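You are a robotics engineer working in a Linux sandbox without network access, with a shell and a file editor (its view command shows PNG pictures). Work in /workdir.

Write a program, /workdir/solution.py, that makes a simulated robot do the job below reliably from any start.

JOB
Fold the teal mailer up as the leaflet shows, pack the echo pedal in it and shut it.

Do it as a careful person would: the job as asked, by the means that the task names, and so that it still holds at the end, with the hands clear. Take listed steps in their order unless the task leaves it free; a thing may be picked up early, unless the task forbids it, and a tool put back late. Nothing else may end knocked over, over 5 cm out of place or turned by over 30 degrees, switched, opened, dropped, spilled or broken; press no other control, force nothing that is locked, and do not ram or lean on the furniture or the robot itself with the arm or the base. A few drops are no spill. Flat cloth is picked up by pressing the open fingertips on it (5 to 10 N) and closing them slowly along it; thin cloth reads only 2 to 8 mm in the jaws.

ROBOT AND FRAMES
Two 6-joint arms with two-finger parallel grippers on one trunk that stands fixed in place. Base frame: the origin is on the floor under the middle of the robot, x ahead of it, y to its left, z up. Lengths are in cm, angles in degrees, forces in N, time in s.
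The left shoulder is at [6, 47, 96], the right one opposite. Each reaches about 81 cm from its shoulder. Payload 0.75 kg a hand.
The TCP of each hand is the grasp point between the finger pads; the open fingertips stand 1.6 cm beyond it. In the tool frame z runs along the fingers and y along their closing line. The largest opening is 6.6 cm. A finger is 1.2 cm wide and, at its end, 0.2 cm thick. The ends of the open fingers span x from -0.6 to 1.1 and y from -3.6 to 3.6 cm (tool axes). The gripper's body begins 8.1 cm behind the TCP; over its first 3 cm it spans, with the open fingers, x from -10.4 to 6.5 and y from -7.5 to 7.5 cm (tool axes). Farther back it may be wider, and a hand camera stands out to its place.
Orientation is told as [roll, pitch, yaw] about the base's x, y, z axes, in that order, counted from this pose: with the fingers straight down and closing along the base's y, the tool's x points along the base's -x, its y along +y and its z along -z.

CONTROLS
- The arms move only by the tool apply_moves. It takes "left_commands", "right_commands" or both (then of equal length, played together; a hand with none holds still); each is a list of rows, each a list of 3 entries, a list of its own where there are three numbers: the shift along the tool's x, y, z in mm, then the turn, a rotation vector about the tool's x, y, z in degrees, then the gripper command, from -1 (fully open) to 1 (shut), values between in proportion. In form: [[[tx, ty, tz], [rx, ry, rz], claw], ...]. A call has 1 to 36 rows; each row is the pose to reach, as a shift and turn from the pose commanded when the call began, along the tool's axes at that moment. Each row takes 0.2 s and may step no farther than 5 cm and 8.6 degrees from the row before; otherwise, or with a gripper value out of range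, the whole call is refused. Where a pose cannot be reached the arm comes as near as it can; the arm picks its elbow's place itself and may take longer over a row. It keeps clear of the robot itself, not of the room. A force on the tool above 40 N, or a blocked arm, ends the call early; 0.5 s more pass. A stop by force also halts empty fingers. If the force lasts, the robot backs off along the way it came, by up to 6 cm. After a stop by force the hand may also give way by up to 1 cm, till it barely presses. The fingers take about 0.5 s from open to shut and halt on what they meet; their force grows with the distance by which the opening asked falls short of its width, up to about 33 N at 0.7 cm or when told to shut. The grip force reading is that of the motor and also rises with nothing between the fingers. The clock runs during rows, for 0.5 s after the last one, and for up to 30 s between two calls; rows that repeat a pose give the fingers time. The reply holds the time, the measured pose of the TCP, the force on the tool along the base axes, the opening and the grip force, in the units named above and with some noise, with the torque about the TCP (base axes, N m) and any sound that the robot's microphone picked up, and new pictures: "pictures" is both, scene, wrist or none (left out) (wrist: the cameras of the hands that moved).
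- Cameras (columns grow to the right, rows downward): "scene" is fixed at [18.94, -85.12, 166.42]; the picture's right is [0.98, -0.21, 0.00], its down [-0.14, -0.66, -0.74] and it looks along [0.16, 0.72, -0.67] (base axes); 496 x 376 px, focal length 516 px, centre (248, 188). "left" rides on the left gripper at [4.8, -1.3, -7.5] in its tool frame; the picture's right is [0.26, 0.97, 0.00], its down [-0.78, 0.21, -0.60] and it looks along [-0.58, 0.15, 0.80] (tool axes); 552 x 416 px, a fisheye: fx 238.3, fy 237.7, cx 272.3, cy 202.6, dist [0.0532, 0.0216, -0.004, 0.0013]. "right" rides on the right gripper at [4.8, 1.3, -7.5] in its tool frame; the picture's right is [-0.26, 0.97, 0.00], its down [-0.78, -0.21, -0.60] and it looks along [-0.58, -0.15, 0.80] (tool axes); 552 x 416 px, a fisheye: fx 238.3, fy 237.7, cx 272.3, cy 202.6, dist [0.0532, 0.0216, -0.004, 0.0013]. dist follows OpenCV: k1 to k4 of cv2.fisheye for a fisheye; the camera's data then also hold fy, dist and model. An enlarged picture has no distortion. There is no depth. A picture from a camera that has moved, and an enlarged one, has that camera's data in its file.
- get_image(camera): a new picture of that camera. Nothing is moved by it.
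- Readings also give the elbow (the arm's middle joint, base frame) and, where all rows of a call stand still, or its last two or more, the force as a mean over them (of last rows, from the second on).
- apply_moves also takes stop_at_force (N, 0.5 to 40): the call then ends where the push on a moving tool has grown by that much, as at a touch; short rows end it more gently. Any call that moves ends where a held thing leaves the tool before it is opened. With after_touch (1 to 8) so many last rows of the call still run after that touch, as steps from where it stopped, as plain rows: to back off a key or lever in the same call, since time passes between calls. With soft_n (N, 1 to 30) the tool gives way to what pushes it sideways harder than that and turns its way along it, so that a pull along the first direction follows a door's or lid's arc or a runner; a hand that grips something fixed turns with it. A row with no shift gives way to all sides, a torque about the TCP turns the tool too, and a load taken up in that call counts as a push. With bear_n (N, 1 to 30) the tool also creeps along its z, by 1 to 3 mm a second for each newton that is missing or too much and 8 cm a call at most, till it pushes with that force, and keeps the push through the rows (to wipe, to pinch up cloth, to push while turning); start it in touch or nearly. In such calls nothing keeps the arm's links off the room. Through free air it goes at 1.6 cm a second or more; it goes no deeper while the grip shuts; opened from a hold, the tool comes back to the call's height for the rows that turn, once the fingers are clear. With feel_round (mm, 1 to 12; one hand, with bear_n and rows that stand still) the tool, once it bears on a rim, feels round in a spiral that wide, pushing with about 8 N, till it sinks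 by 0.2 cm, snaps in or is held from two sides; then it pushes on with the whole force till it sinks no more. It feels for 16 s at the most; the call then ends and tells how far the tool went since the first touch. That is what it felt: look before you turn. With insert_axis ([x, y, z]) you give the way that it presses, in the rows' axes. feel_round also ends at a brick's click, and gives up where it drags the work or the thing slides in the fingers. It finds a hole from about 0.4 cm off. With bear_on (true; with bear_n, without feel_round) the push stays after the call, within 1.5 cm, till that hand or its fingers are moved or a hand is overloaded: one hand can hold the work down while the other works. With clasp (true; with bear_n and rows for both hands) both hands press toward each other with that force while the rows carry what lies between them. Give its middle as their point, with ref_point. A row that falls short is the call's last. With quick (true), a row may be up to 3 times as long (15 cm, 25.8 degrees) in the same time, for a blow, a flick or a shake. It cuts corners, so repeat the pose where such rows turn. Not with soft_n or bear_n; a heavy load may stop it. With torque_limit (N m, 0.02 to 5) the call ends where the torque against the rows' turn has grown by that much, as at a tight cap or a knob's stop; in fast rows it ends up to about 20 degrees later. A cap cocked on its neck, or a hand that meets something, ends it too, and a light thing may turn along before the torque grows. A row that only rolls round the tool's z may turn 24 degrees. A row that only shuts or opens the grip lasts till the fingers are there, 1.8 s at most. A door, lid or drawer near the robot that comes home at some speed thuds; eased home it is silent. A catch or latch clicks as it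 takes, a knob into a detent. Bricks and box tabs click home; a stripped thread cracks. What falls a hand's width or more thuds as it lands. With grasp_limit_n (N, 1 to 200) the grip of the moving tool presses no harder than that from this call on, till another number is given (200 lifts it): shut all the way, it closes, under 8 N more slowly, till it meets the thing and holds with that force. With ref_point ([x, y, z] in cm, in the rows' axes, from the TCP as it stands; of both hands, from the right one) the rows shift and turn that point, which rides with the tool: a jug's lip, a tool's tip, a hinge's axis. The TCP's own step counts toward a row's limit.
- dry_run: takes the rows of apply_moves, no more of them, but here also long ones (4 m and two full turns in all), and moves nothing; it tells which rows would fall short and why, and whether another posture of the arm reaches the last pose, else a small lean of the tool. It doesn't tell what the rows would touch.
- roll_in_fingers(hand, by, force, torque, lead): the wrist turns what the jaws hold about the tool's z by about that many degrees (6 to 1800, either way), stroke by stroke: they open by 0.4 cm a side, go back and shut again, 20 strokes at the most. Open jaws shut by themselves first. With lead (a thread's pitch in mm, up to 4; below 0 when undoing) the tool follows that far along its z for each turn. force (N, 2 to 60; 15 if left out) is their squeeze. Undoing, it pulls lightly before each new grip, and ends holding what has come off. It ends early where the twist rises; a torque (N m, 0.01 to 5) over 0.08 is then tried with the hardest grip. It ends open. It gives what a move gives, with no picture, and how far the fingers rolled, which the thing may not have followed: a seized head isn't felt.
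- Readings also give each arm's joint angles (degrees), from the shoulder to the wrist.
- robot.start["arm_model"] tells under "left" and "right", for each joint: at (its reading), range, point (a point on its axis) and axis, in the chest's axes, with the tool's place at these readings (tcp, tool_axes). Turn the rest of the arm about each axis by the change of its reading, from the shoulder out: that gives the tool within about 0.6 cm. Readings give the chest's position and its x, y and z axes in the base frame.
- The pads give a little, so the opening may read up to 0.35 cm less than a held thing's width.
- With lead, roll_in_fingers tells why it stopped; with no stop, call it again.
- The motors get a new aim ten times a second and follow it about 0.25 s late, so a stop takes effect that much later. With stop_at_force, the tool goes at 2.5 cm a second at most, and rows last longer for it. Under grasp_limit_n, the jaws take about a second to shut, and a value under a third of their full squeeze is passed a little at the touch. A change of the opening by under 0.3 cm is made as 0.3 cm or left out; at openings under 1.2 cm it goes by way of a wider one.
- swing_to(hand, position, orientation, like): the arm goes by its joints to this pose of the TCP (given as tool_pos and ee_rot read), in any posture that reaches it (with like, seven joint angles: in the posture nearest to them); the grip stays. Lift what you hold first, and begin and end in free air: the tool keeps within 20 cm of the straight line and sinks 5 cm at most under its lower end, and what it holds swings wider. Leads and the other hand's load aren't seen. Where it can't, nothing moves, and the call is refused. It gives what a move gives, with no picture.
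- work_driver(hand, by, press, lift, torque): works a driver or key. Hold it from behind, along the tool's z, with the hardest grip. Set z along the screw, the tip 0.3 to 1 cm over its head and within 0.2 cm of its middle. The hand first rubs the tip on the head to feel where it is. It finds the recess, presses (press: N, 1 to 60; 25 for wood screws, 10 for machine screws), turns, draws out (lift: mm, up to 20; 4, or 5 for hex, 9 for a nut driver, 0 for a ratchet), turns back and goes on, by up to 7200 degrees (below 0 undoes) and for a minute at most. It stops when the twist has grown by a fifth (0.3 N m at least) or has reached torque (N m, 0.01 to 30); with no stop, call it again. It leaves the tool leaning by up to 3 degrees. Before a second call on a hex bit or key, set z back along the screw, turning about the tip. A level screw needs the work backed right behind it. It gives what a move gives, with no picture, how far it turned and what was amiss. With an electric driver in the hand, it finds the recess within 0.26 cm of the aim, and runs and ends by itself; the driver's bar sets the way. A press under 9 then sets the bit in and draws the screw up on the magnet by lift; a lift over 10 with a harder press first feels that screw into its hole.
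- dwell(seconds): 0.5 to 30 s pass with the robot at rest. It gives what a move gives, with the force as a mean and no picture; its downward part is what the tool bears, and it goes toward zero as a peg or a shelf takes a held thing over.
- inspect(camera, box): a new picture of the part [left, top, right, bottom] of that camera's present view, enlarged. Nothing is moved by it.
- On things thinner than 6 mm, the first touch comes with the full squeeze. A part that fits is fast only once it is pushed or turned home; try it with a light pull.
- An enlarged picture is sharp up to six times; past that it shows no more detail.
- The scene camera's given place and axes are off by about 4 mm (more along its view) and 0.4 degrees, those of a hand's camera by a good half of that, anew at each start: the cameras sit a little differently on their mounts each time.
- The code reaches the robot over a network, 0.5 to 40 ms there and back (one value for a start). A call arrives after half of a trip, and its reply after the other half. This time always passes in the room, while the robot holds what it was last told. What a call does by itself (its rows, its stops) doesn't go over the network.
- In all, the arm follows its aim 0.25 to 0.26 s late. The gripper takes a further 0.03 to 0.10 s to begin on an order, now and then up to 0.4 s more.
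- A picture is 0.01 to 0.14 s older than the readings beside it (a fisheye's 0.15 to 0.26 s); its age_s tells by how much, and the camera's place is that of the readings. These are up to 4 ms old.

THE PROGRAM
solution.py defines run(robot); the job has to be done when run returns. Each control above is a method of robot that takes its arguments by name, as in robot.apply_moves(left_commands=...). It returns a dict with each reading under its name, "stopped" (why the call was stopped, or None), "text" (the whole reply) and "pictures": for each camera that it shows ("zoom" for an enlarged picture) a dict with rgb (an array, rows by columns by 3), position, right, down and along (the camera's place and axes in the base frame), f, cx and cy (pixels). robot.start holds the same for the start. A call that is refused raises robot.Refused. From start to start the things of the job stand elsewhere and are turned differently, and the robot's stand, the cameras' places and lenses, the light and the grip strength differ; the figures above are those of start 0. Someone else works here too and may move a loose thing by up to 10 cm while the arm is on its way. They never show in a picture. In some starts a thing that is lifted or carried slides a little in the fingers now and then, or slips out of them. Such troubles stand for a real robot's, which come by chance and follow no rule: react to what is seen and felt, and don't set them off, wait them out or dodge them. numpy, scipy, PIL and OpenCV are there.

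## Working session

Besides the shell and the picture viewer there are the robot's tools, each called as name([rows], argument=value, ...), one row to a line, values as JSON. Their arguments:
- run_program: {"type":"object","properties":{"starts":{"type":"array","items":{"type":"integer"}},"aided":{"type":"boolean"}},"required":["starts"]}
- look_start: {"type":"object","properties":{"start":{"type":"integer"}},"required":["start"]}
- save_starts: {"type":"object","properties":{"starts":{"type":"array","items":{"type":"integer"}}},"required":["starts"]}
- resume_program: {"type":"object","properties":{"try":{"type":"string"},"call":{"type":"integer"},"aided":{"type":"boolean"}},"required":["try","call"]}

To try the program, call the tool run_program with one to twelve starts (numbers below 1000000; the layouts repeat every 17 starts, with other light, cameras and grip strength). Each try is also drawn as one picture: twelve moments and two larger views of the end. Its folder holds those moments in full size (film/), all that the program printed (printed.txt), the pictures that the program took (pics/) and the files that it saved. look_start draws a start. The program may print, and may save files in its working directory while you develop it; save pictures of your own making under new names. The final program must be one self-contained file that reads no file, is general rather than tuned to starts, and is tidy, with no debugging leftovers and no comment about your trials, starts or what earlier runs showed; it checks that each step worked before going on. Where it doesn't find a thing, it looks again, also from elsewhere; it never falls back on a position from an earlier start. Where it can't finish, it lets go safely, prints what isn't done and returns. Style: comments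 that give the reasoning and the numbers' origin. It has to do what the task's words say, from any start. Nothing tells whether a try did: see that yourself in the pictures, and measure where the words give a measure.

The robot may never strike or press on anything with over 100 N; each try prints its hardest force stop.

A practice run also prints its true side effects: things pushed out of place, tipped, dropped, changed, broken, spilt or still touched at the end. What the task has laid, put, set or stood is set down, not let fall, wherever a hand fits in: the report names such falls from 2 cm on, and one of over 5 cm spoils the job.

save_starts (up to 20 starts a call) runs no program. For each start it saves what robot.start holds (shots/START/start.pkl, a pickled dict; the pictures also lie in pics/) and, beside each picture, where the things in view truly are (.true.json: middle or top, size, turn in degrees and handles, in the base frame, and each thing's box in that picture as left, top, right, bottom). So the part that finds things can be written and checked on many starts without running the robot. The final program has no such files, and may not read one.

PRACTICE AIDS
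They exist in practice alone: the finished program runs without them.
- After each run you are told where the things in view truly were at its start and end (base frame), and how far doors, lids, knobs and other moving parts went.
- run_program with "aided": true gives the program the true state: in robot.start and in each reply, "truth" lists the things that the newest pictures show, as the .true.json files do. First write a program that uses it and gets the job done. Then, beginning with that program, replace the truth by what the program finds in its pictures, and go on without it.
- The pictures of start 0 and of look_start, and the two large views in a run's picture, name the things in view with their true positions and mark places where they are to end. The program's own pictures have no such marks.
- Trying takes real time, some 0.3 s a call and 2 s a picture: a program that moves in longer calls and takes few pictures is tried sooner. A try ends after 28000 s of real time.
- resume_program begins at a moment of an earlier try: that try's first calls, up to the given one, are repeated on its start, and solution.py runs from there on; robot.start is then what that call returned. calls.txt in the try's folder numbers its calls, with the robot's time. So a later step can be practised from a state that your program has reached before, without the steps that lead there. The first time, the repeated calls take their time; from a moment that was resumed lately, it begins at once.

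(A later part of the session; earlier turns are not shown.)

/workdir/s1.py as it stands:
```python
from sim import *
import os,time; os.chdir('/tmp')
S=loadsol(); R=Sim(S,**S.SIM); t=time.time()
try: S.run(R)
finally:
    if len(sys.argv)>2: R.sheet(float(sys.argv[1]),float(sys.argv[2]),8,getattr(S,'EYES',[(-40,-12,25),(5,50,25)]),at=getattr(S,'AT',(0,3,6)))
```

```bash
cd /workdir && cat src/d_see.py src/e_job.py
```

```text
# ----------------------------------------------------------------------------- seeing

def sample(image, pixels):
    """The image's values at these pixels; NaN off the picture."""
    pixels = np.asarray(pixels, np.float32)
    flat = pixels.reshape(-1, 2)
    flat = np.vstack([flat, np.zeros((-len(flat) % 512 or 512, 2), np.float32)]).reshape(-1, 512, 2)
    values = cv2.remap(image, flat, None, cv2.INTER_LINEAR, borderMode=cv2.BORDER_CONSTANT, borderValue=[np.nan] * 4)
    return values.reshape(-1, *image.shape[2:])[:pixels.size // 2].reshape(pixels.shape[:-1] + image.shape[2:])


class View:
    """A picture, and the place and axes (right, down, along) of its camera once the known errors are taken out."""

    def __init__(self, picture, arm=None, scene_error=None):
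        self.lens = {key: picture.get(key) for key in ("f", "fy", "cx", "cy", "dist", "model")}
        self.told = np.array(picture["position"]), np.column_stack([picture[k] for k in ("right", "down", "along")])
        self.arm, self.scene_error = arm, scene_error
        if arm:
            self.joints, self.tool = arm.joints.copy(), arm.axes.copy()
        self.jitter = np.zeros(6)   # what is left for this picture alone: shift and turn in the base frame
        self.rgb = cv2.GaussianBlur(picture["rgb"].astype(np.float32), (0, 0), 0.7)
        self.bright = self.rgb.mean(-1)
        # Green minus red is strongly positive on the card and negative on wood, floor and pedal, in any light.
        self.teal = self.rgb[..., 1] - self.rgb[..., 0]
        self.update()

    def update(self):
        p, axes = self.told
        if self.arm:
            turn, shift = self.arm.correction(self.joints)
            p = turn @ (p + self.tool @ self.arm.mount[:3]) + shift
            axes = turn @ rot(self.tool @ self.arm.mount[3:]) @ axes
        else:
            p, axes = p + self.scene_error[:3], rot(self.scene_error[3:]) @ axes
        self.place, self.axes = p + self.jitter[:3], rot(self.jitter[3:]) @ axes

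    def project(self, points):
        x, y, z = np.moveaxis((np.asarray(points, float) - self.place) @ self.axes, -1, 0)
        lens = self.lens
        if lens["model"] == "fisheye":
            r = np.hypot(x, y) + 1e-9
            t = np.arctan2(r, z)
            scale = t * (1 + sum(k * t ** (2 * i + 2) for i, k in enumerate(lens["dist"]))) / r
            scale = np.where(t < 1.2, scale, 1e4 / r)   # the lens's circle ends at about 70 degrees
            return np.stack([lens["cx"] + lens["f"] * scale * x, lens["cy"] + lens["fy"] * scale * y], -1)
        z = np.maximum(z, 1e-3)
        return np.stack([lens["cx"] + lens["f"] * x / z, lens["cy"] + lens["f"] * y / z], -1)


def table_grid(height, step):
    xs, ys = np.arange(0, 90, step), np.arange(-60, 60, step)
    return np.stack([*np.meshgrid(xs, ys), np.full((len(ys), len(xs)), height)], -1)


def find_blank(views, height, step=0.75):
    """Rough place of the flat blank: its outline is slid and turned over a map of the table's teal and bare spots."""
    grid = table_grid(height, step)
    votes = 0
    for view in views:
        pixels = view.project(grid)
        bright = np.nan_to_num(sample(view.bright, pixels))
        tint = np.nan_to_num(sample(view.teal, pixels)) / (bright + 15)
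        votes = votes + np.where(tint > 0.25, 1.0, np.where((tint < -0.05) & (bright > 70), -1.0, 0.0))
    votes = np.clip(votes, -1, 1).astype(np.float32)
    half, best = int(30 / step), (0, None)
    for heading in range(-180, 180, 3):
        shape = np.zeros((2 * half + 1, 2 * half + 1), np.float32)
        for panel in PANELS.values():
            corners = half + panel.outline @ rot((0, 0, heading))[:2, :2].T / step
            cv2.fillPoly(shape, [np.round(16 * corners).astype(np.int32)], 1.0, shift=4)
        rim = cv2.dilate(shape, np.ones((7, 7), np.uint8)) - shape
        score = cv2.filter2D(votes, -1, shape - rim, borderType=cv2.BORDER_CONSTANT) / (shape.sum() + rim.sum())
        if score.max() > best[0]:
            best = score.max(), Mailer(grid[np.unravel_index(score.argmax(), score.shape)], heading)
    return best[1] if best[0] > 0.35 else None


class Outline:
    """The mailer's cut edges as one view should see them."""

    def __init__(self, view, mailer):
        frames = mailer.frames()
        turns, shifts = (np.array([frames[name][k] for name in NAMES]) for k in (0, 1))
        turn = turns[EDGE_PANEL]
        middle = shifts[EDGE_PANEL] + np.einsum("nij,nj->ni", turn, EDGE_PLACE)
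        along, out = (np.einsum("nij,nj->ni", turn, d) for d in (EDGE_ALONG, EDGE_OUT))
        to_camera = unit(view.place - middle)
        facing = (turn[:, :, 2] * to_camera).sum(1)
        self.points = middle + turn[:, :, 2] * (np.sign(facing) * CARD / 2)[:, None]
        self.pixels = view.project(self.points)
        across = unit(view.project(self.points + 0.05 * along) - self.pixels)[:, ::-1] * (1, -1)
        sign = np.sign(((view.project(self.points + 0.05 * out) - self.pixels) * across).sum(1))
        self.normals = across * sign[:, None]
        # Pixels that each point moves along its normal for a centimetre along x, y and z.
        self.gain = np.stack([((view.project(self.points + 0.01 * d) - self.pixels) * self.normals).sum(1) / 0.01
                              for d in np.eye(3)], 1)
        height, width = view.teal.shape
        self.seen = (self.pixels > 3).all(1) & (self.pixels < (width - 4, height - 4)).all(1) & (abs(facing) > 0.15)
        self.seen &= ~hidden(frames, view.place, self.points)
        # The edge is an outline against the table only if nothing of the mailer lies just beyond it.
        beyond = self.points + 0.7 * unit(self.gain)
        self.against_table = ~hidden(frames, view.place, view.place + 3 * (beyond - view.place))
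        pivots = np.array([frames[name][1] + frames[name][0] @ PANELS[name].pivot for name in CREASES])
        axes = np.array([frames[name][0] @ PANELS[name].axis for name in CREASES])
        swing = np.radians(np.cross(axes, self.points[:, None] - pivots)) * MOVED_BY[EDGE_PANEL][..., None]
        spin = np.radians(np.cross(UP, self.points - mailer.place))
        self.by_mailer = np.column_stack([self.gain, (self.gain * spin).sum(1), (self.gain[:, None] * swing).sum(2)])
        self.by_camera = -np.column_stack([self.gain, np.radians(np.cross(self.points - view.place, self.gain))])


def hidden(frames, eye, points):
    """Which of the points lie behind a panel, seen from the eye."""
    result = np.zeros(len(points), bool)
    for name, (turn, shift) in frames.items():
        a, b = (eye - shift) @ turn, (points - shift) @ turn
        face = CARD if a[2] > CARD / 2 else 0.0
        f = (face - a[2]) / (b[:, 2] - a[2] + 1e-12)
        between = (f > 0) & ((1 - f) * np.linalg.norm(b - a, axis=1) > 0.1)
        if between.any():
            result[between] |= inside(PANELS[name].outline, (a + f[between, None] * (b[between] - a))[:, :2])
    return result


def match_edges(view, outline, reach):
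    """For the outline's points: how many pixels outward the picture's edge lies, and which points found one."""
    index = np.flatnonzero(outline.seen & outline.against_table)
    steps = np.arange(-reach - 4, reach + 4.1, 0.5)
    pixels = outline.pixels[index, None] + steps[:, None] * outline.normals[index, None]
    teal, bright = sample(view.teal, pixels), sample(view.bright, pixels)
    tint = teal / (bright + 15)
    drop = np.nan_to_num(teal[:, 6:-10] - teal[:, 10:-6])
    fits = (tint[:, :-16] > 0.15) & (tint[:, 16:] < -0.03) & (bright[:, 16:] > 45)
    score = np.where(fits, drop, 0) * np.exp(-0.5 * (steps[8:-8] / reach) ** 2)
    best, around = score.argmax(1), np.arange(-4, 5)
    near = np.take_along_axis(drop, np.clip(best[:, None] + around, 0, drop.shape[1] - 1), 1)
    weight = np.maximum(near - 0.5 * near[:, 4:5], 0)
    offset = steps[8:-8][best] + 0.5 * (weight * around).sum(1) / (weight.sum(1) + 1e-9)
    found = score.max(1, initial=0) > 5
    return index[found], offset[found]


# How far the calibration's parts may be off (cm and degrees), from the robot's description.
OFFSET_SPREAD = np.array([1.0, 1.0, 1.0, 2.5, 2.0, 2.5])
MOUNT_SPREAD = np.array([0.25] * 3 + [0.25] * 3)
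SCENE_SPREAD = np.array([0.6] * 3 + [0.4] * 3)
JITTER_SPREAD = np.array([0.05] * 3 + [0.1] * 3)


def fit(views, mailer, spread, reaches, calibrate=False):
    """Move the mailer's model onto its edges in the views (robust Gauss-Newton). Returns it and the share that fits.

    spread: how far x, y, table height, heading and each crease may be from the given mailer.
    With calibrate, the arms' joint offsets and the cameras' errors are fitted too.
    """
    state = np.array([*mailer.place, mailer.heading, *mailer.angles.values()])
    blocks = [(state, state.copy(), np.maximum(spread, 1e-4))]
    if calibrate:
        for view in views:
            parts = ([(view.arm.offset, OFFSET_SPREAD), (view.arm.mount, MOUNT_SPREAD)] if view.arm
                     else [(view.scene_error, SCENE_SPREAD)])
            blocks += [(value, np.zeros(6), sigma) for value, sigma in parts if not any(value is b[0] for b in blocks)]
    blocks += [(view.jitter, np.zeros(6), JITTER_SPREAD * (1 if view.arm else 0.3)) for view in views]
    starts = np.cumsum([0] + [len(block[0]) for block in blocks])
    column = {id(block[0]): slice(a, b) for block, a, b in zip(blocks, starts, starts[1:])}
    stiffness = np.concatenate([block[2] for block in blocks]) ** -2.0
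    for reach in reaches:
        rows, offsets = [], []
        for view in views:
            outline = Outline(view, mailer)
            index, offset = match_edges(view, outline, reach)
            row, by_camera = np.zeros((len(index), starts[-1])), outline.by_camera[index]
            row[:, column[id(state)]], row[:, column[id(view.jitter)]] = outline.by_mailer[index], by_camera
            if calibrate and view.arm:
                row[:, column[id(view.arm.offset)]] = by_camera @ view.arm.jacobian(view.joints + view.arm.offset, view.place)
                row[:, column[id(view.arm.mount)]] = by_camera @ np.kron(np.eye(2), view.tool)
            elif calibrate:
                row[:, column[id(view.scene_error)]] = by_camera
            rows.append(row)
            offsets.append(offset)
        rows, offsets = np.vstack(rows), np.concatenate(offsets)
        pull = stiffness * np.concatenate([mean - value for value, mean, _ in blocks])
        noise, step = max(0.7, reach / 5), np.zeros(starts[-1])
        for k in range(6):
            weight = noise ** -2 / (1 + ((offsets - rows @ step) / (noise * (3 if k < 2 else 1))) ** 2)
            information = rows.T @ (rows * weight[:, None]) + np.diag(stiffness)
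            step = np.linalg.solve(information, rows.T @ (weight * offsets) + pull)
        for value, _, _ in blocks:
            value += step[column[id(value)]]
        for view in views:
            view.update()
        mailer = Mailer(state[:3], state[3], zip(CREASES, state[4:]))
    mailer.error = np.sqrt(np.diag(np.linalg.inv(information))[:len(state)])
    return mailer, int((abs(offsets - rows @ step) < 1.2).sum()), len(offsets)



# ----------------------------------------------------------------------------- the job

NO_PUSH = np.zeros(3)
TOWARD_LID = {"back": 1, "front": -1}


def lean(hand, out=0.0, back=0.0, roll=0.0):
    """Tool axes in the mailer's frame: rolled about the fingers, then leaned outward and toward the lid."""
    s = SIDE[hand]
    direction = np.array([np.tan(np.radians(back)), s * np.tan(np.radians(out)), 1.0])
    axis = np.cross(UP, direction)
    return rot(unit(axis) * np.degrees(np.arctan(np.linalg.norm(axis)))) @ rot((0, 0, s * roll)) @ DOWN


def between(a, b, share):
    return a @ rot(share * rotvec(a.T @ b))


class Job:
    def __init__(self, robot):
        self.robot, self.hands = robot, Hands(robot)
        self.mailer = None

    def pose(self, hand, point, axes, opening=0.0, finger=0, push=NO_PUSH):
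        """A path's entry, from the mailer's frame. finger: the outer (1) or inner (-1) fingertip goes to the point."""
        axes = self.mailer.axes @ axes
        tip = self.mailer.world(point) - finger * SIDE[hand] * opening / 2 * axes[:, 1]
        return tip, axes, opening, self.mailer.axes @ push

    def go(self, hand, path, **options):
        return self.hands.play({hand: path}, **options)

    def travel(self, goals, **options):
        """Through free air: the fingertips go straight, and the wrist turns as its joints would, within their ranges."""
        paths = {}
        for hand, (tip, axes, opening, _) in goals.items():
            arm = self.hands[hand]
            a, b = arm.solve(*arm.goal[:2])[0], arm.solve(tip, axes)[0]
            paths[hand] = [(arm.goal[0] + f * (tip - arm.goal[0]), arm.chain(a + f * (b - a))[1],
                            arm.goal[2] + f * (opening - arm.goal[2]), NO_PUSH) for f in np.linspace(0, 1, 5)[1:]]
        return self.hands.play(paths, speed=20, turn_speed=40, **options)

    def park(self, *hands):
        self.travel({hand: self.pose(hand, (0, SIDE[hand] * 24, 16), lean(hand, 35, 0, -20), MAX_OPEN) for hand in hands})

    def hold(self, hand, point, axes, height=5.0, force=14.0):
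        """Pin the card to the table with the shut fingertips."""
        u, v = point
        at = lambda p, push=NO_PUSH: self.pose(hand, p, axes, 2.0, -np.sign(round(axes[2, 1], 1)) * SIDE[hand], push)
        self.travel({hand: at((u, v, 1.3) - height * axes[:, 2])})
        self.go(hand, [at((u, v, 1.3))])
        self.go(hand, [at((u, v, CARD)), at((u, v, CARD), -force * UP)], speed=4, rest=0)

    def back_off(self, hand, distance=5.0):
        tip, axes, opening = self.hands[hand].goal
        return tip - distance * axes[:, 2], axes, opening, NO_PUSH

    def release(self, hand, distance=5.0):
        """Straight up first: a fingertip that leaves sideways takes the card along."""
        tip, axes, opening = self.hands[hand].goal
        return [(tip, axes, opening, NO_PUSH), (tip + UP, axes, opening, NO_PUSH), (tip + UP - distance * axes[:, 2], axes, opening, NO_PUSH)]

    def drag(self, place, heading, point, out, back):
        """Slide the mailer over the table under the fingertips of both hands."""
        def both(height, push=NO_PUSH):
            return {hand: [(self.mailer.world((point[0], SIDE[hand] * point[1], height)), lean(hand, out, back), 0.0, push)]
                    for hand in HANDS}
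        start = self.mailer
        self.hands.play(both(9.0))
        self.hands.play(both(1.5))
        self.hands.play(both(CARD, -4 * UP), speed=4, rest=0)
        paths = {hand: [] for hand in HANDS}
        shift, turn = np.array([*place, start.place[2]]) - start.place, heading - start.heading
        last = both(CARD)
        for f in np.linspace(0, 1, 7)[1:]:
            self.mailer = Mailer(start.place + f * shift, start.heading + f * turn, start.angles)
            now = both(CARD)
            for hand in HANDS:
                paths[hand].append(now[hand][0][:3] + (4 * unit(now[hand][0][0] - last[hand][0][0]) - 4 * UP,))
            last = now
        self.hands.play(paths, speed=5)
        self.hands.play({hand: self.release(hand, 6) for hand in HANDS})

    def on(self, name, angle, flat):
        """Where a point of the flat panel is, in the mailer's frame, once its crease is at that angle."""
        return self.mailer.local(self.mailer.folded({name: angle}).point(name, flat))

    def prise(self, hand, name, edge, axes, bite=1.1, to=50.0):
        """Lift a flat panel by its cut edge: a fingertip pushes on the edge and friction takes it up the arc."""
        edge, inward = np.array([*edge, 0.0]), np.cross(PANELS[name].axis, UP)
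        finger = -np.sign(axes[2, 1]) * SIDE[hand]
        at = lambda point: self.pose(hand, point, axes, MAX_OPEN, finger)
        self.travel({hand: at(edge - 1.2 * inward + 5 * UP)})
        self.go(hand, [at(edge - 1.2 * inward + 1.2 * UP)])
        self.go(hand, [at(edge - 1.2 * inward - 0.5 * UP)], speed=3)
        self.feel("table", hand, finger)
        low = (self.fingertip(hand, finger)[2] - 0.2) * UP
        self.go(hand, [at(edge - 1.0 * inward + low), at(edge + 0.8 * inward + low)], speed=3)
        self.feel("edge", hand, finger)
        self.go(hand, [at(self.on(name, a, edge + bite * inward) + low) for a in np.linspace(0, to, 7)[1:]], speed=4)
        self.note("up", (hand,))
        self.go(hand, [at(self.on(name, to, edge - 1.5 * inward)), at(edge - 2.0 * inward + 3 * UP)], speed=8)

    def fingertip(self, hand, finger=0):
        tip, axes = self.hands[hand].pose()
        return self.mailer.local(tip + finger * SIDE[hand] * self.hands[hand].width / 2 * axes[:, 1])

    def wait(self, seconds):
        self.hands.take(self.robot.dwell(seconds=seconds))

    def on_ear(self, hand, wall, angles, opening=0.0, out=0.0, slant=37.0):
        """The hand's pose as it holds an ear by its faces, with the wall and the ear at these angles."""
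        name, s, t = f"{hand} {wall} ear", SIDE[hand], TOWARD_LID[wall]
        turn, shift = self.mailer.folded({wall: angles[0], name: angles[1]}).frames()[name]
        z, x = np.array([-t * sin(slant), -s * cos(slant), 0]), np.array([t * cos(slant), -s * sin(slant), 0])
        axes = turn @ np.column_stack([x, np.cross(z, x), z])
        return shift + turn @ (t * 9.0, s * 12.4, CARD / 2) - out * axes[:, 2], axes, opening, NO_PUSH

    def raise_wall(self, hand, wall, to=150.0):
        other, s, t = OTHER[hand], SIDE[hand], TOWARD_LID[wall]
        ear = f"{hand} {wall} ear"
        self.hold(other, (t * 8.3, -s * 4.5), lean(other, 20, 8), 6)
        for k in range(3):
            self.prise(hand, ear, (t * 8.3, s * 15.0), lean(hand, 28))
            self.sync((hand,))
            if self.mailer.angles[ear] > 9:
                break
        else:
            raise GiveUp(wall)
        axes = self.on_ear(hand, wall, (0, 45))[1]
        up = axes[:, 1] * np.sign(axes[2, 1])
        low = lambda v, z, w=MAX_OPEN: (self.mailer.world((t * (9.0 + 0.3 * (v - 12)), s * v, z)) + w / 2 * up, axes, w, NO_PUSH)
        self.go(hand, [self.back_off(hand, 4)])
        self.travel({hand: low(16.5, 5)})
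        self.go(hand, [low(16, 0.7)], speed=8)
        self.go(hand, [low(14, 0.7), low(12.2, 1.2), low(11.6, 2.1, 4.0)] + [self.on_ear(hand, wall, (0, 45), w) for w in (1, 0, 0)], speed=5)
        self.note("clamped", (hand,))
        self.go(other, self.release(other, 8))
        self.park(other)
        at = lambda a: self.on_ear(hand, wall, (a, np.interp(a, (0, 30, 90, 150), (45, 32, 0, -24))))
        self.go(hand, [at(a) for a in np.linspace(10, to, 11)], speed=6)
        self.wait(6)
        self.note("flat", (hand,))
        self.go(hand, [at(a) for a in (135, 120, 105, 90)], speed=6)
        self.go(hand, [self.on_ear(hand, wall, (90, 0), 3.0), self.on_ear(hand, wall, (90, 0), 3.0, out=8)])

    def fold_ear(self, hand, wall, to=162.0):
        name, s, toward = f"{hand} {wall} ear", SIDE[hand], 1 if wall == "back" else -1

        def at(a):
            if wall == "back":
                axes, point = lean(hand, 56, -np.interp(a, (60, 150), (0, 28))), (8.4, s * 13.6, -0.5)
            else:
                axes, point = lean(hand, 15, -10, 90), (-8.6, s * 13.5, -1.1)
            return self.pose(hand, self.on(name, a, point), axes)
        if self.mailer.angles[wall] < 65:
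            raise GiveUp(wall)
        first = at(-15)
        self.travel({hand: (first[0] - 7 * first[1][:, 2], *first[1:])})
        self.go(hand, [first], speed=8)
        self.go(hand, [at(a) for a in np.linspace(0, to, 12)], speed=5)
        self.wait(4)
        self.note(name, (hand,))
        self.go(hand, [at(a) for a in np.linspace(to, 70, 6)[1:]], speed=6)
        self.go(hand, [self.back_off(hand, 9)])

    def fold_ears(self, hand):
        other = OTHER[hand]
        self.hold(other, (0.0, SIDE[other] * 13.5), lean(other, 30), 6)
        for wall in ("back", "front"):
            self.fold_ear(hand, wall)
            self.park(hand)
        self.go(other, self.release(other, 8))

    def roll_side(self, hand):
        other, s, u = OTHER[hand], SIDE[hand], -1.0
        self.hold(other, (-1.0, -s * 4.0), lean(other, 20, -15), 8)

        def chain(a, flat):
            angles = {hand + " outer": a, hand + " top": 0.42 * a, hand + " inner": 0.35 * a}
            return self.mailer.local(self.mailer.folded(angles).point(hand + " inner", flat))
        for k in range(3):
            self.mailer = self.mailer.folded({hand + " " + part: 0 for part in ("outer", "top", "inner")})
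            self.prise(hand, hand + " inner", (u, s * 21.33), lean(hand, 28), 1.1 - 0.3 * k)
            self.sync((hand, "scene"))
            if self.mailer.local(self.mailer.point(hand + " inner", (u, s * 21.33, 0)))[2] > 0.7:
                break
        else:
            raise GiveUp("side")
        at = lambda point, out, opening=MAX_OPEN, finger=1, back=0: self.pose(hand, point, lean(hand, out, back), opening, finger)
        self.go(hand, [at((u, s * 23, 2), 50), at((u, s * 22.5, 0.3), 50)], speed=8)
        self.go(hand, [at(chain(a, (u, s * 19.5, 0.3 if a == 0 else 0)), 50) for a in np.linspace(0, 70, 8)], speed=5)
        self.note("lifted")
        self.go(hand, [at((u, s * 19, 9), 50), at((u, s * 24, 7), 55), at((u, s * 24, 1.5), 60)], speed=12)
        self.note("rest")
        # (outer fingertip's v and height, lean, opening)
        steps = [(19, 1.5, 60, 6.2), (15, 3.0, 60, 6.0), (12, 4.0, 60, 5.8), (10.3, 4.3, 60, 5.5), (10.1, 4.3, 45, 5.3), (10.1, 4.3, 30, 5.0)]
        self.go(hand, [at((u, s * v, z), out, w) for v, z, out, w in steps], speed=5)
        self.note("over")
        self.go(other, self.release(other, 10))
        self.park(other)
        steps = [(10.1, 4.3, 15, 4.7, -8), (10.1, 4.2, 3, 4.5, -17), (10.1, 3.0, 2, 3.9, -17), (10.1, 2.3, 1, 2.8, -17)]
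        self.go(hand, [at((u, s * v, z), out, w, 1, back) for v, z, out, w, back in steps], speed=4)
        self.note("down")
        self.go(hand, [at((u, s * 9.95, 1.9), 0, w, 1, -17) for w in (1.8, 1.0, 0.5, 0.5)], speed=4)
        self.wait(2)
        self.note("pinched")
        self.go(hand, [at((u, s * 9.5, 1.9), 0, 3.0, 0, -17)])
        self.go(hand, [self.back_off(hand, 9)])
        self.note("done")
```

```bash
cd /workdir && cat src/dev.py e.py build.py ls.sh tl.py
```

```text
# ---- development harness
import pickle, os, time
np.set_printoptions(precision=2, suppress=True, linewidth=200)
TN={'front':'front wall','back':'back wall','lid':'lid','flap':'tuck flap'}
for _h in HANDS:
    for _a,_b in (('outer','outer wall'),('top','wall top'),('inner','inner wall'),('front ear','front ear'),('back ear','back ear'),('wing','lid wing')): TN[_h+' '+_a]=_h+' '+_b
def short(n): return n if ' ' not in n else n[0]+'.'+{'outer':'O','top':'W','inner':'I','front ear':'fe','back ear':'be','wing':'wg'}[n.split(' ',1)[1]]
def true_mailer(truth,prior=None):
    T={t['name']:t for t in truth}; ang=dict(prior.angles) if prior else dict.fromkeys(CREASES,0.); seen=[]
    for n,k in TN.items():
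        if 'teal mailer '+k in T: ang[n]=T['teal mailer '+k]['now']; seen.append(n)
    m=Mailer([0,0,0],0,ang); A=[];B=[]
    for n in seen:
        if all(a in seen for a in ancestors(n)[1:]):
            pv=PANELS[n].pivot.copy()
            if 'ear' in n: pv[0]=8.73*(1 if 'back' in n else -1)
            if 'wing' in n: pv[0]=16.99
            A.append(m.point(n,pv)[:2]); B.append(T['teal mailer '+TN[n]]['pivot'][:2])
    if len(A)>=3:
        A=np.array(A)@[1,1j];B=np.array(B)@[1,1j]; z=((B-B.mean())*np.conj(A-A.mean())).sum(); z/=abs(z); c=B.mean()-z*A.mean()
        m=Mailer([c.real,c.imag,74],np.degrees(np.angle(z)),ang)
    elif 'teal mailer' in T: m=Mailer([*T['teal mailer']['centre'][:2],74],T['teal mailer']['yaw']+90,ang)
    elif prior: m=prior.folded(ang)
    m.seen=seen; m.tilt=T.get('teal mailer',{}).get('tilt'); return m
def mstr(m):
    seen=getattr(m,'seen',CREASES)
    return f"[{m.place[0]:.2f} {m.place[1]:.2f} h{m.heading:.1f}{' TILT%s'%m.tilt if getattr(m,'tilt',0) else ''}] "+' '.join(f"{short(n)}{a:.0f}{'' if n in seen else '?'}" for n,a in m.angles.items() if abs(a)>=.7)
class Rec:
    def __init__(s,r,n0=0): s._r=r; s.start=r.start; s.Refused=r.Refused; s.n=n0; s.log=[('start',{},s._strip(r.start))]
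    def _strip(s,rep): return {k:(v if k!='pictures' else {c:{a:x for a,x in p.items() if a!='rgb'} for c,p in v.items()}) for k,v in rep.items()}
    def __getattr__(s,n):
        f=getattr(s._r,n)
        def g(**k):
            rep=f(**k); s.n+=1; s.log.append((n,k,s._strip(rep)))
            if rep.get('stopped'):
                print('  STOP',s.n,rep['stopped'][:110]); s.stops=s.__dict__.get('stops',0)+1
                if s.stops>1: raise GiveUp('stops')
            for l in rep.get('text','').split('\n'):
                if 'sound' in l or 'heard' in l or 'short' in l: print('  >>',s.n,l[:200])
            return rep
        return g
    def dump(s): pickle.dump(s.log,open('log.pkl','wb'))
CAL=[((30,18,22),(0,0,-20)),((34,16,14),(25,-8,30)),((32,14,14),(30,15,-50)),((38,16,14),(-5,10,-90)),((30,16,12),(-5,-25,-60)),((36,18,14),(40,-10,-10)),((34,18,18),(0,10,20))]
class Dev(Job):
    bias=np.zeros(3); dh=0.; tm=None
    def truth(s):
        r=s.hands.reply
        if 'sim' in r: s.tm=r['sim']
        elif r.get('truth'): s.tm=true_mailer(r['truth'],s.tm)
        return s.tm
    def snap(s,cams=('left','right')):
        if 'sim' in s.hands.reply: return s.truth()
        for c in cams:
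            r=s.robot.get_image(camera=c); s.tm=true_mailer(r['truth'],s.tm)
        return s.tm
    def note(s,t,cams=('left',)):
        m=s.snap(cams); H=s.hands
        print(s.robot.n,t,mstr(m),*[f"{h[0]}{s.mailer.local(H[h].pose()[0])-s.mailer.local(H[h].goal[0])}".replace('  ',' ') +f"F{s.F(h)}".replace('  ',' ') for h in HANDS])
    def sync(s,cams=('scene',)):
        m=s.snap(cams); s.mailer=Mailer(m.place+s.bias,m.heading+s.dh,m.angles); print(s.robot.n,'sync',mstr(m))
    def calibrate(s):
        H=s.hands; se=np.zeros(6); views=[]
        for h in HANDS: H.swing(h,np.array([30,SIDE[h]*22,98.]),lean(h,0,0,-20))
        if 'sim' in H.reply: s.mailer=s.truth(); return
        for k,(p,a) in enumerate(CAL):
            H.play({h:[(np.array([p[0],SIDE[h]*p[1],74+p[2]]),lean(h,*a),6.6,NO_PUSH)] for h in HANDS},pictures='both' if k==0 else 'wrist',rest=2)
            for h in HANDS: views.append(View(H.reply['pictures'][h],H[h]))
            if k==0: views.append(View(H.reply['pictures']['scene'],None,se))
        m=find_blank(views[:3],74.)
        m,a,b=fit(views,m,np.r_[2,2,.001,5,np.zeros(16)],(40,30,20,12,8,5,4,4),True)
        t=s.tm=true_mailer(s.robot.start['truth']); s.bias=m.place-t.place; s.dh=m.heading-t.heading; s.mailer=m; s.scene_error=se
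        print('cal',a,b,s.bias,s.dh)
        for h in HANDS: H[h].goal=H[h].pose()+(6.6,)
    def save(s):
        if 'sim' in s.hands.reply: return
        r=s.robot; rep=s.hands.reply; s.robot=s.hands.robot=s.hands.reply=None
        pickle.dump(({k:v for k,v in s.__dict__.items() if k not in('hands','mailer','tm')},{h:a.__dict__ for h,a in s.hands.arms.items()},[(m.place,m.heading,m.angles) for m in (s.mailer,s.tm)]),open(f'ck{r.n}.pkl','wb'))
        s.robot=s.hands.robot=r; s.hands.reply=rep; print('saved at call',r.n)
    def load(s,name,n):
        d,arms,ms=pickle.load(open(f'/workdir/runs/{name}/ck{n}.pkl','rb')); d.pop('robot',None); s.__dict__.update(d)
        for h in HANDS: s.hands[h].__dict__.update(arms[h])
        s.mailer,s.tm=[Mailer(*m) for m in ms]; s.robot.n=n
    def tip(s,h,finger=0):
        p,A=s.hands[h].pose(); return s.mailer.local(p+finger*SIDE[h]*s.hands[h].width/2*A[:,1])
    def feel(s,t,h,f): print('  ',s.robot.n,t,s.tip(h,f),s.F(h))
    def F(s,h): return (s.hands[h].force@s.mailer.axes).round().astype(int)
def run(robot):
    if 'arm_model' not in robot.start: robot.start.update({k:v for k,v in pickle.load(open('/workdir/shots/7/start.pkl','rb')).items() if k=='arm_model'})
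    robot=Rec(robot)
    try: steps(Dev(robot))
    except (GiveUp,Stopped) as e: print('GIVEUP',str(e)[:60])
    finally: robot.dump()
SIM=dict(place=(31.4,.65),heading=-3,angles={'back':83,'left back ear':4})
def steps(J):
    if 'sim' in J.hands.reply: J.calibrate(); J.park(*HANDS)
    else: J.load('021_start10',49)
    J.drag((42.5,5),-15,(0,13),30,0); J.park(*HANDS); J.sync(); J.save()
    J.raise_wall('left','front'); J.park(*HANDS); J.sync(('left','scene')); J.save()
    J.drag((42,9),0,(0,13),30,0); J.park(*HANDS); J.sync(); J.save()
    for h in HANDS:
        J.fold_ears(h); J.park(*HANDS); J.sync(); J.save()
    for h in HANDS[:1]:
        J.roll_side(h); J.park(*HANDS); J.sync(); J.save()
import glob,sys
s=''.join(open(f).read() for f in sorted(glob.glob('/workdir/src/[a-z]_*.py')))
if 'final' not in sys.argv: s+=open('/workdir/src/dev.py').read()+open('/workdir/e.py').read()
open('/workdir/solution.py','w').write(s); compile(s,'solution.py','exec')
cd /workdir; python3 build.py && python3 s1.py "$@" | sed 's/[lr].f[+-]|base:[0-9]* \?//g' | grep -v '^ *\[[0-9]* t[0-9]*\] *$'
import json,glob,sys,numpy as np,cv2
from PIL import Image,ImageDraw
exec(open('/workdir/src/lib0.py').read())
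def load(f):
    d=json.load(open(f[:-4]+'.json')); d={k:(np.array(v) if isinstance(v,list) else v) for k,v in d.items()}
    d['rgb']=np.array(Image.open(f).convert('RGB')); return d
def sheet(ims,c,name,scale=1,labels=None,gamma=1):
    ims=[Image.open(i).convert('RGB') if isinstance(i,str) else Image.fromarray(i) if isinstance(i,np.ndarray) else i for i in ims]
    if gamma!=1: ims=[i.point(lambda v:255*(v/255)**gamma) for i in ims]
    ims=[i.resize((int(i.size[0]*scale),int(i.size[1]*scale)),Image.LANCZOS) for i in ims]
    w=max(i.size[0] for i in ims);h=max(i.size[1] for i in ims)
    r=(len(ims)+c-1)//c
    S=Image.new('RGB',(w*c,h*r)); D=ImageDraw.Draw(S)
    for k,i in enumerate(ims):
        S.paste(i,(w*(k%c),h*(k//c)))
        if labels: D.text((w*(k%c)+3,h*(k//c)+3),str(labels[k]),fill=(255,255,0))
    S.save(name)
def lastrun(): return sorted(glob.glob('/workdir/runs/*'),key=lambda s:int(s.split('/')[-1].split('_')[0]))[-1]
def ortho(pic,o,a,b,ra,rb,s):
    A,B=np.meshgrid(np.arange(ra[0],ra[1],1/s),np.arange(rb[0],rb[1],1/s))
    uv=project(pic,o+A[...,None]*a+B[...,None]*b).astype(np.float32)
    im=cv2.remap(pic['rgb'],uv[...,0],uv[...,1],cv2.INTER_LINEAR)
    return im
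def grid(im,ra,rb,s,step=1):
    im=im.copy(); ov=im.copy()
    for x in range(int(np.ceil(ra[0])),int(ra[1])+1,step):
        X=int((x-ra[0])*s); cv2.line(ov,(X,0),(X,im.shape[0]),(255,0,0) if x%5==0 else (0,0,0),1)
    for y in range(int(np.ceil(rb[0])),int(rb[1])+1,step):
        Y=int((y-rb[0])*s); cv2.line(ov,(0,Y),(im.shape[1],Y),(255,0,0) if y%5==0 else (0,0,0),1)
    im=cv2.addWeighted(im,.7,ov,.3,0)
    for x in range(int(np.ceil(ra[0])),int(ra[1])+1):
        if x%5==0: cv2.putText(im,str(x),(int((x-ra[0])*s)+2,12),0,.45,(255,0,0),1)
    for y in range(int(np.ceil(rb[0])),int(rb[1])+1):
        if y%5==0: cv2.putText(im,str(y),(2,int((y-rb[0])*s)-2),0,.45,(255,0,0),1)
    return im
def loadlog(run):
    """log entries with rgb attached (pictures matched in order per camera)"""
    log=pickle.load(open(run+'/log.pkl','rb')); files={}
    for f in sorted(glob.glob(run+'/pics/*.png'),key=lambda s:int(s.split('/')[-1].split('_')[0])): files.setdefault(f.split('_')[-1][:-4],[]).append(f)
    for n,a,rep in log:
        for c,p in (rep.get('pictures') or {}).items():
            fs=files.get(c,[])
            while fs:
                f=fs.pop(0); j=json.load(open(f[:-4]+'.json'))
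                if np.allclose(j['position'],p['position'],atol=.011) and abs(j['cx']-p['cx'])<.2 and abs(j.get('age_s',0)-p.get('age_s',0))<1e-3: p['file']=f; break
    return log
def rgbof(p): return dict(p,rgb=np.array(Image.open(p['file']).convert('RGB')))
```

```bash
cd /workdir && cat sim.py s1.py; ls runs; ls runs/025_start10; nproc; free -g
```

```text
"""local stand-in for path design (no pictures): python3 sim.py [x y heading]"""
import mujoco,sys,copy,pickle,numpy as np,cv2,importlib.util
from scipy.spatial.transform import Rotation as Ro
def loadsol():
    sp=importlib.util.spec_from_file_location('solution','/workdir/solution.py'); S=importlib.util.module_from_spec(sp); sys.modules['solution']=S; sp.loader.exec_module(S); return S
class Refused(Exception): pass
def f(v): return ' '.join('%.6g'%x for x in np.ravel(v))
PAR=dict(k=0.5,lo=-30,mu_card=.5,mu_table=.5,mu_finger=1.,dens=.045)
class Sim:
    Refused=Refused
    def __init__(s,S,place=(32,1),heading=0,angles=None,pedal=(56,-22,30),**par):
        s.S=S; s.par=P={**PAR,**par}; meshes=[]
        def mesh(n,v): meshes.append(f'<mesh name="{n}" vertex="{f(np.array(v)/100)}"/>'); return n
        def panel(n):
            p=S.PANELS[n]; o=p.outline
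            if 'inner' in n: o=o[abs(o[:,1])<21.4]
            if 'top' in n: o=o.copy()
            area=cv2.contourArea(o.astype(np.float32)); k=n.replace(' ','_')
            g=f'<geom name="{k}" type="mesh" mesh="{mesh(k,[[*q,z] for q in o for z in (0.025,S.CARD-0.025)])}" mass="{area*P["dens"]/1000}" friction="{P["mu_card"]}" rgba=".1 .6 .7 1" contype="1" conaffinity="7"/>'
            kids=''.join(panel(c) for c in S.NAMES if S.PANELS[c].parent==n)
            if n=='base': return f'<body name="base" pos="{place[0]/100} {place[1]/100} .7398" euler="0 0 {heading}"><freejoint/>{g}{kids}</body>'
            L=np.ptp(o[np.abs((o-p.pivot[:2])@[p.axis[1],-p.axis[0]])<.1]@p.axis[:2])/100
            kk=P['k']*L
            return f'<body name="{k}"><joint name="{k}" pos="{f(p.pivot/100)}" axis="{f(p.axis)}" stiffness="{kk}" damping="{kk*.02}" armature="2e-5" range="{P["lo"]} 172" frictionloss="{kk*.04}" solimpfriction=".999 .9999 .001"/>{g}{kids}</body>'
        def box(n,x,y,z,c='.3 .3 .3'): 
            b=np.array([x,y,z])/100; return f'<geom name="{n}" type="box" pos="{f(b.mean(1))}" size="{f(np.ptp(b,axis=1)/2)}" rgba="{c} 1"'
        arms='';acts=''
        for h,sd in S.SIDE.items():
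            A=f' mass="0" contype="{2 if sd>0 else 4}" conaffinity="{13 if sd>0 else 11}" friction="{P["mu_finger"]}"/>'
            ax=[(0,0,-sd),(0,1,0),(0,1,0),(-sd,0,0),(0,1,0),(-sd,0,0)]; pos=[(.06,sd*.47,.96),(0,0,0),(.06,0,.3),(0,0,0),(.3,0,0),(0,0,0)]
            tool=box(h[0]+'.rail',(-2,2),(-7.5,7.5),(-11,-8.1))+A+box(h[0]+'.body',(-2.5,2.5),(-3.5,3.5),(-21,-11))+A+box(h[0]+'.cam',(2,6.5),(-2.5,2.5),(-10,-6.5),'.8 .3 .3')+A+box(h[0]+'.dummy',(-10.4,-2),(-2.3,2.3),(-16,-11))+A
            for sg in (1,-1):
                v=[(x,sg*y,z) for z,xs,ys in ((1.6,(-.28,.78),(0,.15)),(-3.5,(-1.4,1.9),(.49,2.42)),(-8.1,(-1.6,2),(.9,3.2))) for x in xs for y in ys]
                n=f'{h[0]}.f{"+" if sg>0 else "-"}'
                tool+=f'<body gravcomp="1"><inertial pos="0 0 0" mass=".05" diaginertia="1e-5 1e-5 1e-5"/><joint name="{n}" type="slide" axis="0 {sg} 0" range="0 .033" damping="60" armature=".3"/><geom name="{n}" type="mesh" mesh="{mesh(n,v)}" rgba="{".5 .5 .5" if sg>0 else ".35 .35 .45"} 1"{A}</body>'
            b=f'<body name="{h}" pos=".1996 0 0" quat="{f(Ro.from_matrix(S.FLANGE).as_quat(scalar_first=True))}">{tool}</body>'
            for j in range(5,-1,-1):
                kp=np.degrees(S.STIFFNESS[j]); g={3:f'<geom name="{h[0]}.forearm" type="capsule" fromto="0 0 0 .29 0 0" size=".028" rgba=".3 .3 .3 1"{A}'}.get(j,'')
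                b=f'<body pos="{f(pos[j])}" gravcomp="1"><inertial pos="0 0 0" mass=".3" diaginertia="1e-3 1e-3 1e-3"/><joint name="{h}{j}" axis="{f(ax[j])}" damping="{kp*.12}" armature="{kp*.001}" frictionloss="{S.STIFFNESS[j]*(S.FRICTION[j]+6.5*S.FRICTION_PER_LOAD[j])}" solreffriction=".005 1" solimpfriction=".9999 .9999 .001"/>{g}{b}</body>'
            arms+=b; acts+=''.join(f'<position joint="{h}{j}" kp="{np.degrees(S.STIFFNESS[j])}"/>' for j in range(6))+f'<position joint="{h[0]}.f+" kp="18000" forcerange="-66 66"/>'
        E=' contype="8" conaffinity="7" friction="%g"/>'%P['mu_table']; mail=panel('base')
        eq=''.join(f'<joint joint1="{h[0]}.f+" joint2="{h[0]}.f-" solref=".003 1" solimp=".99 .999 .001"/>' for h in S.HANDS)
        eq+=''.join(f'<connect name="{h}" body1="{h}_inner" body2="base" anchor="0 {sd*.2133} .0015" active="false" solref=".02 1"/>' for h,sd in S.SIDE.items())
        xml=f'''<mujoco><compiler autolimits="true"/><option timestep=".001" integrator="implicitfast" cone="elliptic" impratio="5"/>
        <default><geom solref=".004 1" solimp=".97 .995 .0005"/></default><asset>{"".join(meshes)}</asset><worldbody>
        <geom name="table" type="plane" pos="0 0 .74" size="2 2 .1" rgba=".8 .7 .55 1"{E}{box("platform",(-10,18),(-60,60),(79,82.8),".2 .2 .25")}{E}{box("leaflet",(66,67),(-15,30),(74,90),".9 .9 .9")}{E}
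        {mail}<body name="pedal" pos="{pedal[0]/100} {pedal[1]/100} .757" euler="0 0 {pedal[2]}"><freejoint/><geom name="pedal" type="box" size=".047 .022 .017" mass=".2" rgba=".9 .8 .1 1" contype="9" conaffinity="15" friction=".5"/></body>
        {arms}</worldbody><equality>{eq}</equality><actuator>{acts}</actuator></mujoco>'''
        s.m=m=mujoco.MjModel.from_xml_string(xml); s.d=d=mujoco.MjData(m)
        s.cq=np.array([m.joint(n.replace(' ','_')).qposadr[0] for n in S.CREASES]); s.latched={}
        for h,sd in S.SIDE.items(): m.eq_data[m.equality(h).id][3:6]=[0,sd*.0915,.0035]
        for n,a in (angles or {}).items(): i=s.cq[S.CREASES.index(n)]; d.qpos[i]=m.qpos_spring[i]=np.radians(a)
        s.aq={h:np.array([m.joint(f'{h}{j}').qposadr[0] for j in range(6)]) for h in S.HANDS}
        base={'chest position':[0,0,96],'arm_model':{h:{'point':[[0,0,0],[6,sd*47,0]]} for h,sd in S.SIDE.items()}}
        s.F={h:np.zeros(3) for h in S.HANDS};s.lp={};s.arm={};s.cmd={};s.film=[];s.touch={};s.close={};s.n=0;s.every=.5;s.last=-9;s.quiet=False
        for k,h in enumerate(S.HANDS):
            q=np.array([50,6,100,0,75,30.]); d.qpos[s.aq[h]]=d.ctrl[7*k:7*k+6]=np.radians(q-[0,0,90,0,0,0])
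            d.joint(h[0]+'.f+').qpos=d.joint(h[0]+'.f-').qpos=d.ctrl[7*k+6]=.033
        mujoco.mj_forward(m,d); s.start={**base,**s.reply()}
        for h in S.HANDS: s.arm[h]=S.Arm(h,s.start); s.cmd[h]=s.arm[h].read_pose()
    def mailer(s):
        b=s.d.body('base'); R=b.xmat.reshape(3,3)
        M=s.S.Mailer(b.xpos*100,np.degrees(np.arctan2(R[1,0],R[0,0])),zip(s.S.CREASES,np.degrees(s.d.qpos[s.cq]))); M.tilt=round(np.degrees(np.arccos(min(1,R[2,2])))); return M
    def reply(s,stopped=None):
        r={'t':s.d.time,'stopped':stopped,'text':'','pictures':{},'sim':s.mailer(),'sim_pedal':(s.d.body('pedal').xpos*100,s.d.body('pedal').xmat.reshape(3,3).copy())}
        for h in s.S.HANDS:
            b=s.d.body(h); r[h+'_tool_pos']=b.xpos*100; r[h+'_ee_rot']=Ro.from_matrix(b.xmat.reshape(3,3)@s.S.DOWN).as_euler('xyz',degrees=True)
            r[h+'_joint angles']=np.insert(np.degrees(s.d.qpos[s.aq[h]])+[0,0,90,0,0,0],2,0); r[h+'_gripper_width']=200*s.d.joint(h[0]+'.f+').qpos[0]
            r[h+'_wrist_force']=s.F[h]; r[h+'_gripper_force']=0
        return r
    def forces(s,note=False):
        F={h:np.zeros(3) for h in s.S.HANDS}; w=np.zeros(6); pair={}
        for i,c in enumerate(s.d.contact):
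            n=[s.m.geom(g).name for g in c.geom]
            if not any('.' in x for x in n) and not(note and 'table' not in n): continue
            mujoco.mj_contactForce(s.m,s.d,i,w); v=c.frame.reshape(3,3).T@w[:3]
            for x,sg in zip(n,(-1,1)):
                if '.' in x: F['left' if x[0]=='l' else 'right']+=sg*v
            k='|'.join(sorted(n,key=lambda x:'.' not in x)); pair[k]=pair.get(k,0)+w[0]
        if note:
            s.lp={k:.8*s.lp.get(k,0)+.2*pair.get(k,0) for k in {*s.lp,*pair} if k in pair or s.lp[k]>.05}
            for k in pair: s.touch[k]=max(s.touch.get(k,0),s.lp[k])
        return F
    def aim(s,h,p,R):
        a=s.arm[h]; q,slack=a.solve(p+R@s.S.TIP,R)
        if slack<.5 or abs(q[3])>170 or abs(q[5])>170 or not 18<q[4]<124 or q[1]>68: s.warn.add(f'{h[0]} LIMIT slack{slack:.0f} q{(q[3:]/10).round()*10}')
        return np.radians(q+s.S.SAG+s.S.SAG_PER_LOAD*a.load(q)-[0,0,90,0,0,0])
    def go(s,target,T,stop=40):
        d,m=s.d,s.m; c0=d.ctrl.copy(); n=max(1,round(T/.01))
        for i in range(n):
            d.ctrl[:]=c0+(target-c0)*(i+1)/n; mujoco.mj_step(m,d,10); q=d.qpos[s.cq]; r=m.qpos_spring[s.cq]; sat=.63*(q-.127); r=np.maximum(r+np.maximum(sat-r,0)*.004,.82*sat*(sat>0)-9*(sat<=0)); m.qpos_spring[s.cq]=np.minimum(r,q+.52)
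            if i%3==0:
                F=s.forces(True); s.F={h:.8*s.F[h]+.2*F[h] for h in F}; A=s.mailer().angles
                for h in s.S.HANDS:
                    if not d.eq_active[m.equality(h).id] and A[h+' outer']>80 and A[h+' top']+A[h+' inner']>175: d.eq_active[m.equality(h).id]=1; s.warn.add('click '+h)
                if i%15==0: s.near()
                if d.time-s.last>=s.every: s.last=d.time; s.film.append((s.n,d.time,d.qpos.copy()))
                if max(np.linalg.norm(s.F[h]) for h in F)>min(stop,32 if stop<99 else 999): return False
        return True
    def finish(s,ok):
        if not ok:
            for k,h in enumerate(s.S.HANDS): s.d.ctrl[7*k:7*k+6]=s.d.qpos[s.aq[h]]; b=s.d.body(h); s.cmd[h]=b.xpos*100,b.xmat.reshape(3,3).copy()
        s.go(s.d.ctrl.copy(),.5,999); s.n+=1
        if not s.quiet: print(f'   [{s.n} t{s.d.time:.0f}]',' '.join(f'{k}:{v:.0f}' for k,v in s.touch.items() if v>.3),*[f'{k}={v:.1f}' for k,v in s.close.items()],*list(s.warn)[:3])
        s.touch={}; s.close={}; return s.reply(None if ok else 'force')
    def apply_moves(s,left_commands=None,right_commands=None,stop_at_force=40,**k):
        rows={h:c for h,c in zip(s.S.HANDS,(left_commands,right_commands)) if c}; c0=dict(s.cmd); s.warn=set(); ok=True
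        for i in range(len(list(rows.values())[0])):
            t=s.d.ctrl.copy()
            for h,c in rows.items():
                p,R=c0[h]; s.cmd[h]=p+R@c[i][0]/10,R@s.S.rot(c[i][1]); j=7*s.S.HANDS.index(h); t[j:j+6]=s.aim(h,*s.cmd[h]); t[j+6]=.0165*(1-c[i][2])-(.002 if c[i][2]>.99 else 0)
            ok=s.go(t,.2,stop_at_force)
            if not ok: break
        return s.finish(ok)
    def swing_to(s,hand,position,orientation,like=None):
        s.warn=set(); s.cmd[hand]=np.array(position),Ro.from_euler('xyz',orientation,degrees=True).as_matrix()@s.S.DOWN
        t=s.d.ctrl.copy(); j=7*s.S.HANDS.index(hand); t[j:j+6]=s.aim(hand,*s.cmd[hand]); return s.finish(s.go(t,1))
    def dwell(s,seconds):
        s.warn=set(); r=s.m.qpos_spring[s.cq]; s.m.qpos_spring[s.cq]=r+np.maximum(.63*(s.d.qpos[s.cq]-.127)-r,0)*(1-np.exp(-seconds/2.5)); return s.finish(True)
    def near(s):
        m,d=s.m,s.d
        if not hasattr(s,'pairs'):
            N=[m.geom(g).name for g in range(m.ngeom)]
            s.pairs=np.array([(a,b) for a,x in enumerate(N) for b,y in enumerate(N) if '.' in x and (('.' not in y and ('.f' not in x[:3] or 'fore' in x or y in('platform','leaflet'))) or (x[:2]=='l.' and y[:2]=='r.'))]); s.N=N
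        a,b=s.pairs.T; close=(np.linalg.norm(d.geom_xpos[a]-d.geom_xpos[b],axis=1)<m.geom_rbound[a]+m.geom_rbound[b]+.012)|(m.geom_rbound[b]==0)
        for a,b in s.pairs[close]:
            x=100*mujoco.mj_geomDistance(m,d,a,b,.012,None); k=s.N[a]+'~'+s.N[b]
            if x<.9 and x!=0: s.close[k]=min(s.close.get(k,9),x)
    def render(s,qpos,eye,at=None,w=330,h=250,fov=50):
        d=mujoco.MjData(s.m); d.qpos[:]=qpos; mujoco.mj_kinematics(s.m,d)
        at=s.at+np.array(at if at is not None else (2,0,6))/100; eye=at+np.array(eye)/100; z=s.S.unit(at-eye); x=s.S.unit(np.cross(z,[1e-3,0,1])); y=np.cross(z,x); F=w/2/np.tan(np.radians(fov/2))
        img=np.full((h,w,3),(200,180,140),np.uint8); zb=np.zeros((h,w)); from scipy.spatial import ConvexHull
        for g in range(s.m.ngeom):
            G=s.m.geom(g); t=G.type[0]
            if t==0 or G.name in('platform','leaflet'): continue
            if t==7: i=G.dataid[0]; v=s.m.mesh_vert[s.m.mesh_vertadr[i]:][:s.m.mesh_vertnum[i]]
            else: v=np.array([(a,b,c) for a in(-1,1) for b in(-1,1) for c in(-1,1)])*(G.size if t==6 else [G.size[0],G.size[0],G.size[1]])
            v=(d.geom_xpos[g]+v@d.geom_xmat[g].reshape(3,3).T-eye)@np.c_[x,y,z]
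            if v[:,2].min()<.03: continue
            H=ConvexHull(v); px=v[:,:2]/v[:,2:]*F+(w/2,h/2); X,Y=np.meshgrid((np.arange(w)-w/2)/F,(np.arange(h)-h/2)/F)
            for e in np.unique(H.equations.round(4),axis=0):
                if e[3]<=0: continue
                mask=np.zeros((h,w),np.uint8); cv2.fillConvexPoly(mask,cv2.convexHull((16*px[abs(v@e[:3]+e[3])<2e-4]).astype(np.int32)),1,shift=4)
                i=np.nonzero(mask); inv=np.minimum(-(e[0]*X[i]+e[1]*Y[i]+e[2])/e[3],1/v[:,2].min()); k=inv>zb[i]; i=(i[0][k],i[1][k]); zb[i]=inv[k]
                img[i]=np.clip(255*G.rgba[:3]*(.85+.45*e[:3]@[-.45,-.75,-.5])*(1+.08*(g%3-1)),0,255)
        return img
    def sheet(s,t0,t1,n,eyes,name='/workdir/m1.png',cols=4,**k):
        ims=[]; T=np.array([x[1] for x in s.film]); s.at=s.film[int(abs(T-t0).argmin())][2][:3]
        for eye in eyes:
            for t in np.linspace(t0,t1,n):
                c,t,q=s.film[int(abs(T-t).argmin())]; im=s.render(q,eye,**k); cv2.putText(im,f'{c+1} t{t:.1f}',(3,14),0,.45,(255,0,0),1); ims.append(im)
        ims+=[ims[0]*0]*(-len(ims)%cols); cv2.imwrite(name,np.vstack([np.hstack(ims[i:i+cols]) for i in range(0,len(ims),cols)])[...,::-1])
from sim import *
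import os,time; os.chdir('/tmp')
S=loadsol(); R=Sim(S,**S.SIM); t=time.time()
try: S.run(R)
finally:
    if len(sys.argv)>2: R.sheet(float(sys.argv[1]),float(sys.argv[2]),8,getattr(S,'EYES',[(-40,-12,25),(5,50,25)]),at=getattr(S,'AT',(0,3,6)))
002_start10
003_start2
004_start10
005_start10
006_start10
007_start10
008_start10
009_start10
009_start12
009_start7
010_start10
010_start7
011_start10
012_start10
013_start10
014_start10
015_start10
016_start10
017_start10
018_start10
019_start10
020_start10
021_start10
022_start10
023_start10
024_start10
025_start10
calls.txt
ck111.pkl
ck133.pkl
ck173.pkl
ck56.pkl
ck82.pkl
ck89.pkl
film
film.png
log.pkl
pics
printed.txt
solution.py
2
               total        used        free      shared  buff/cache   available
Mem:               3           0           3           0           0           3
Swap:              0           0           0
```

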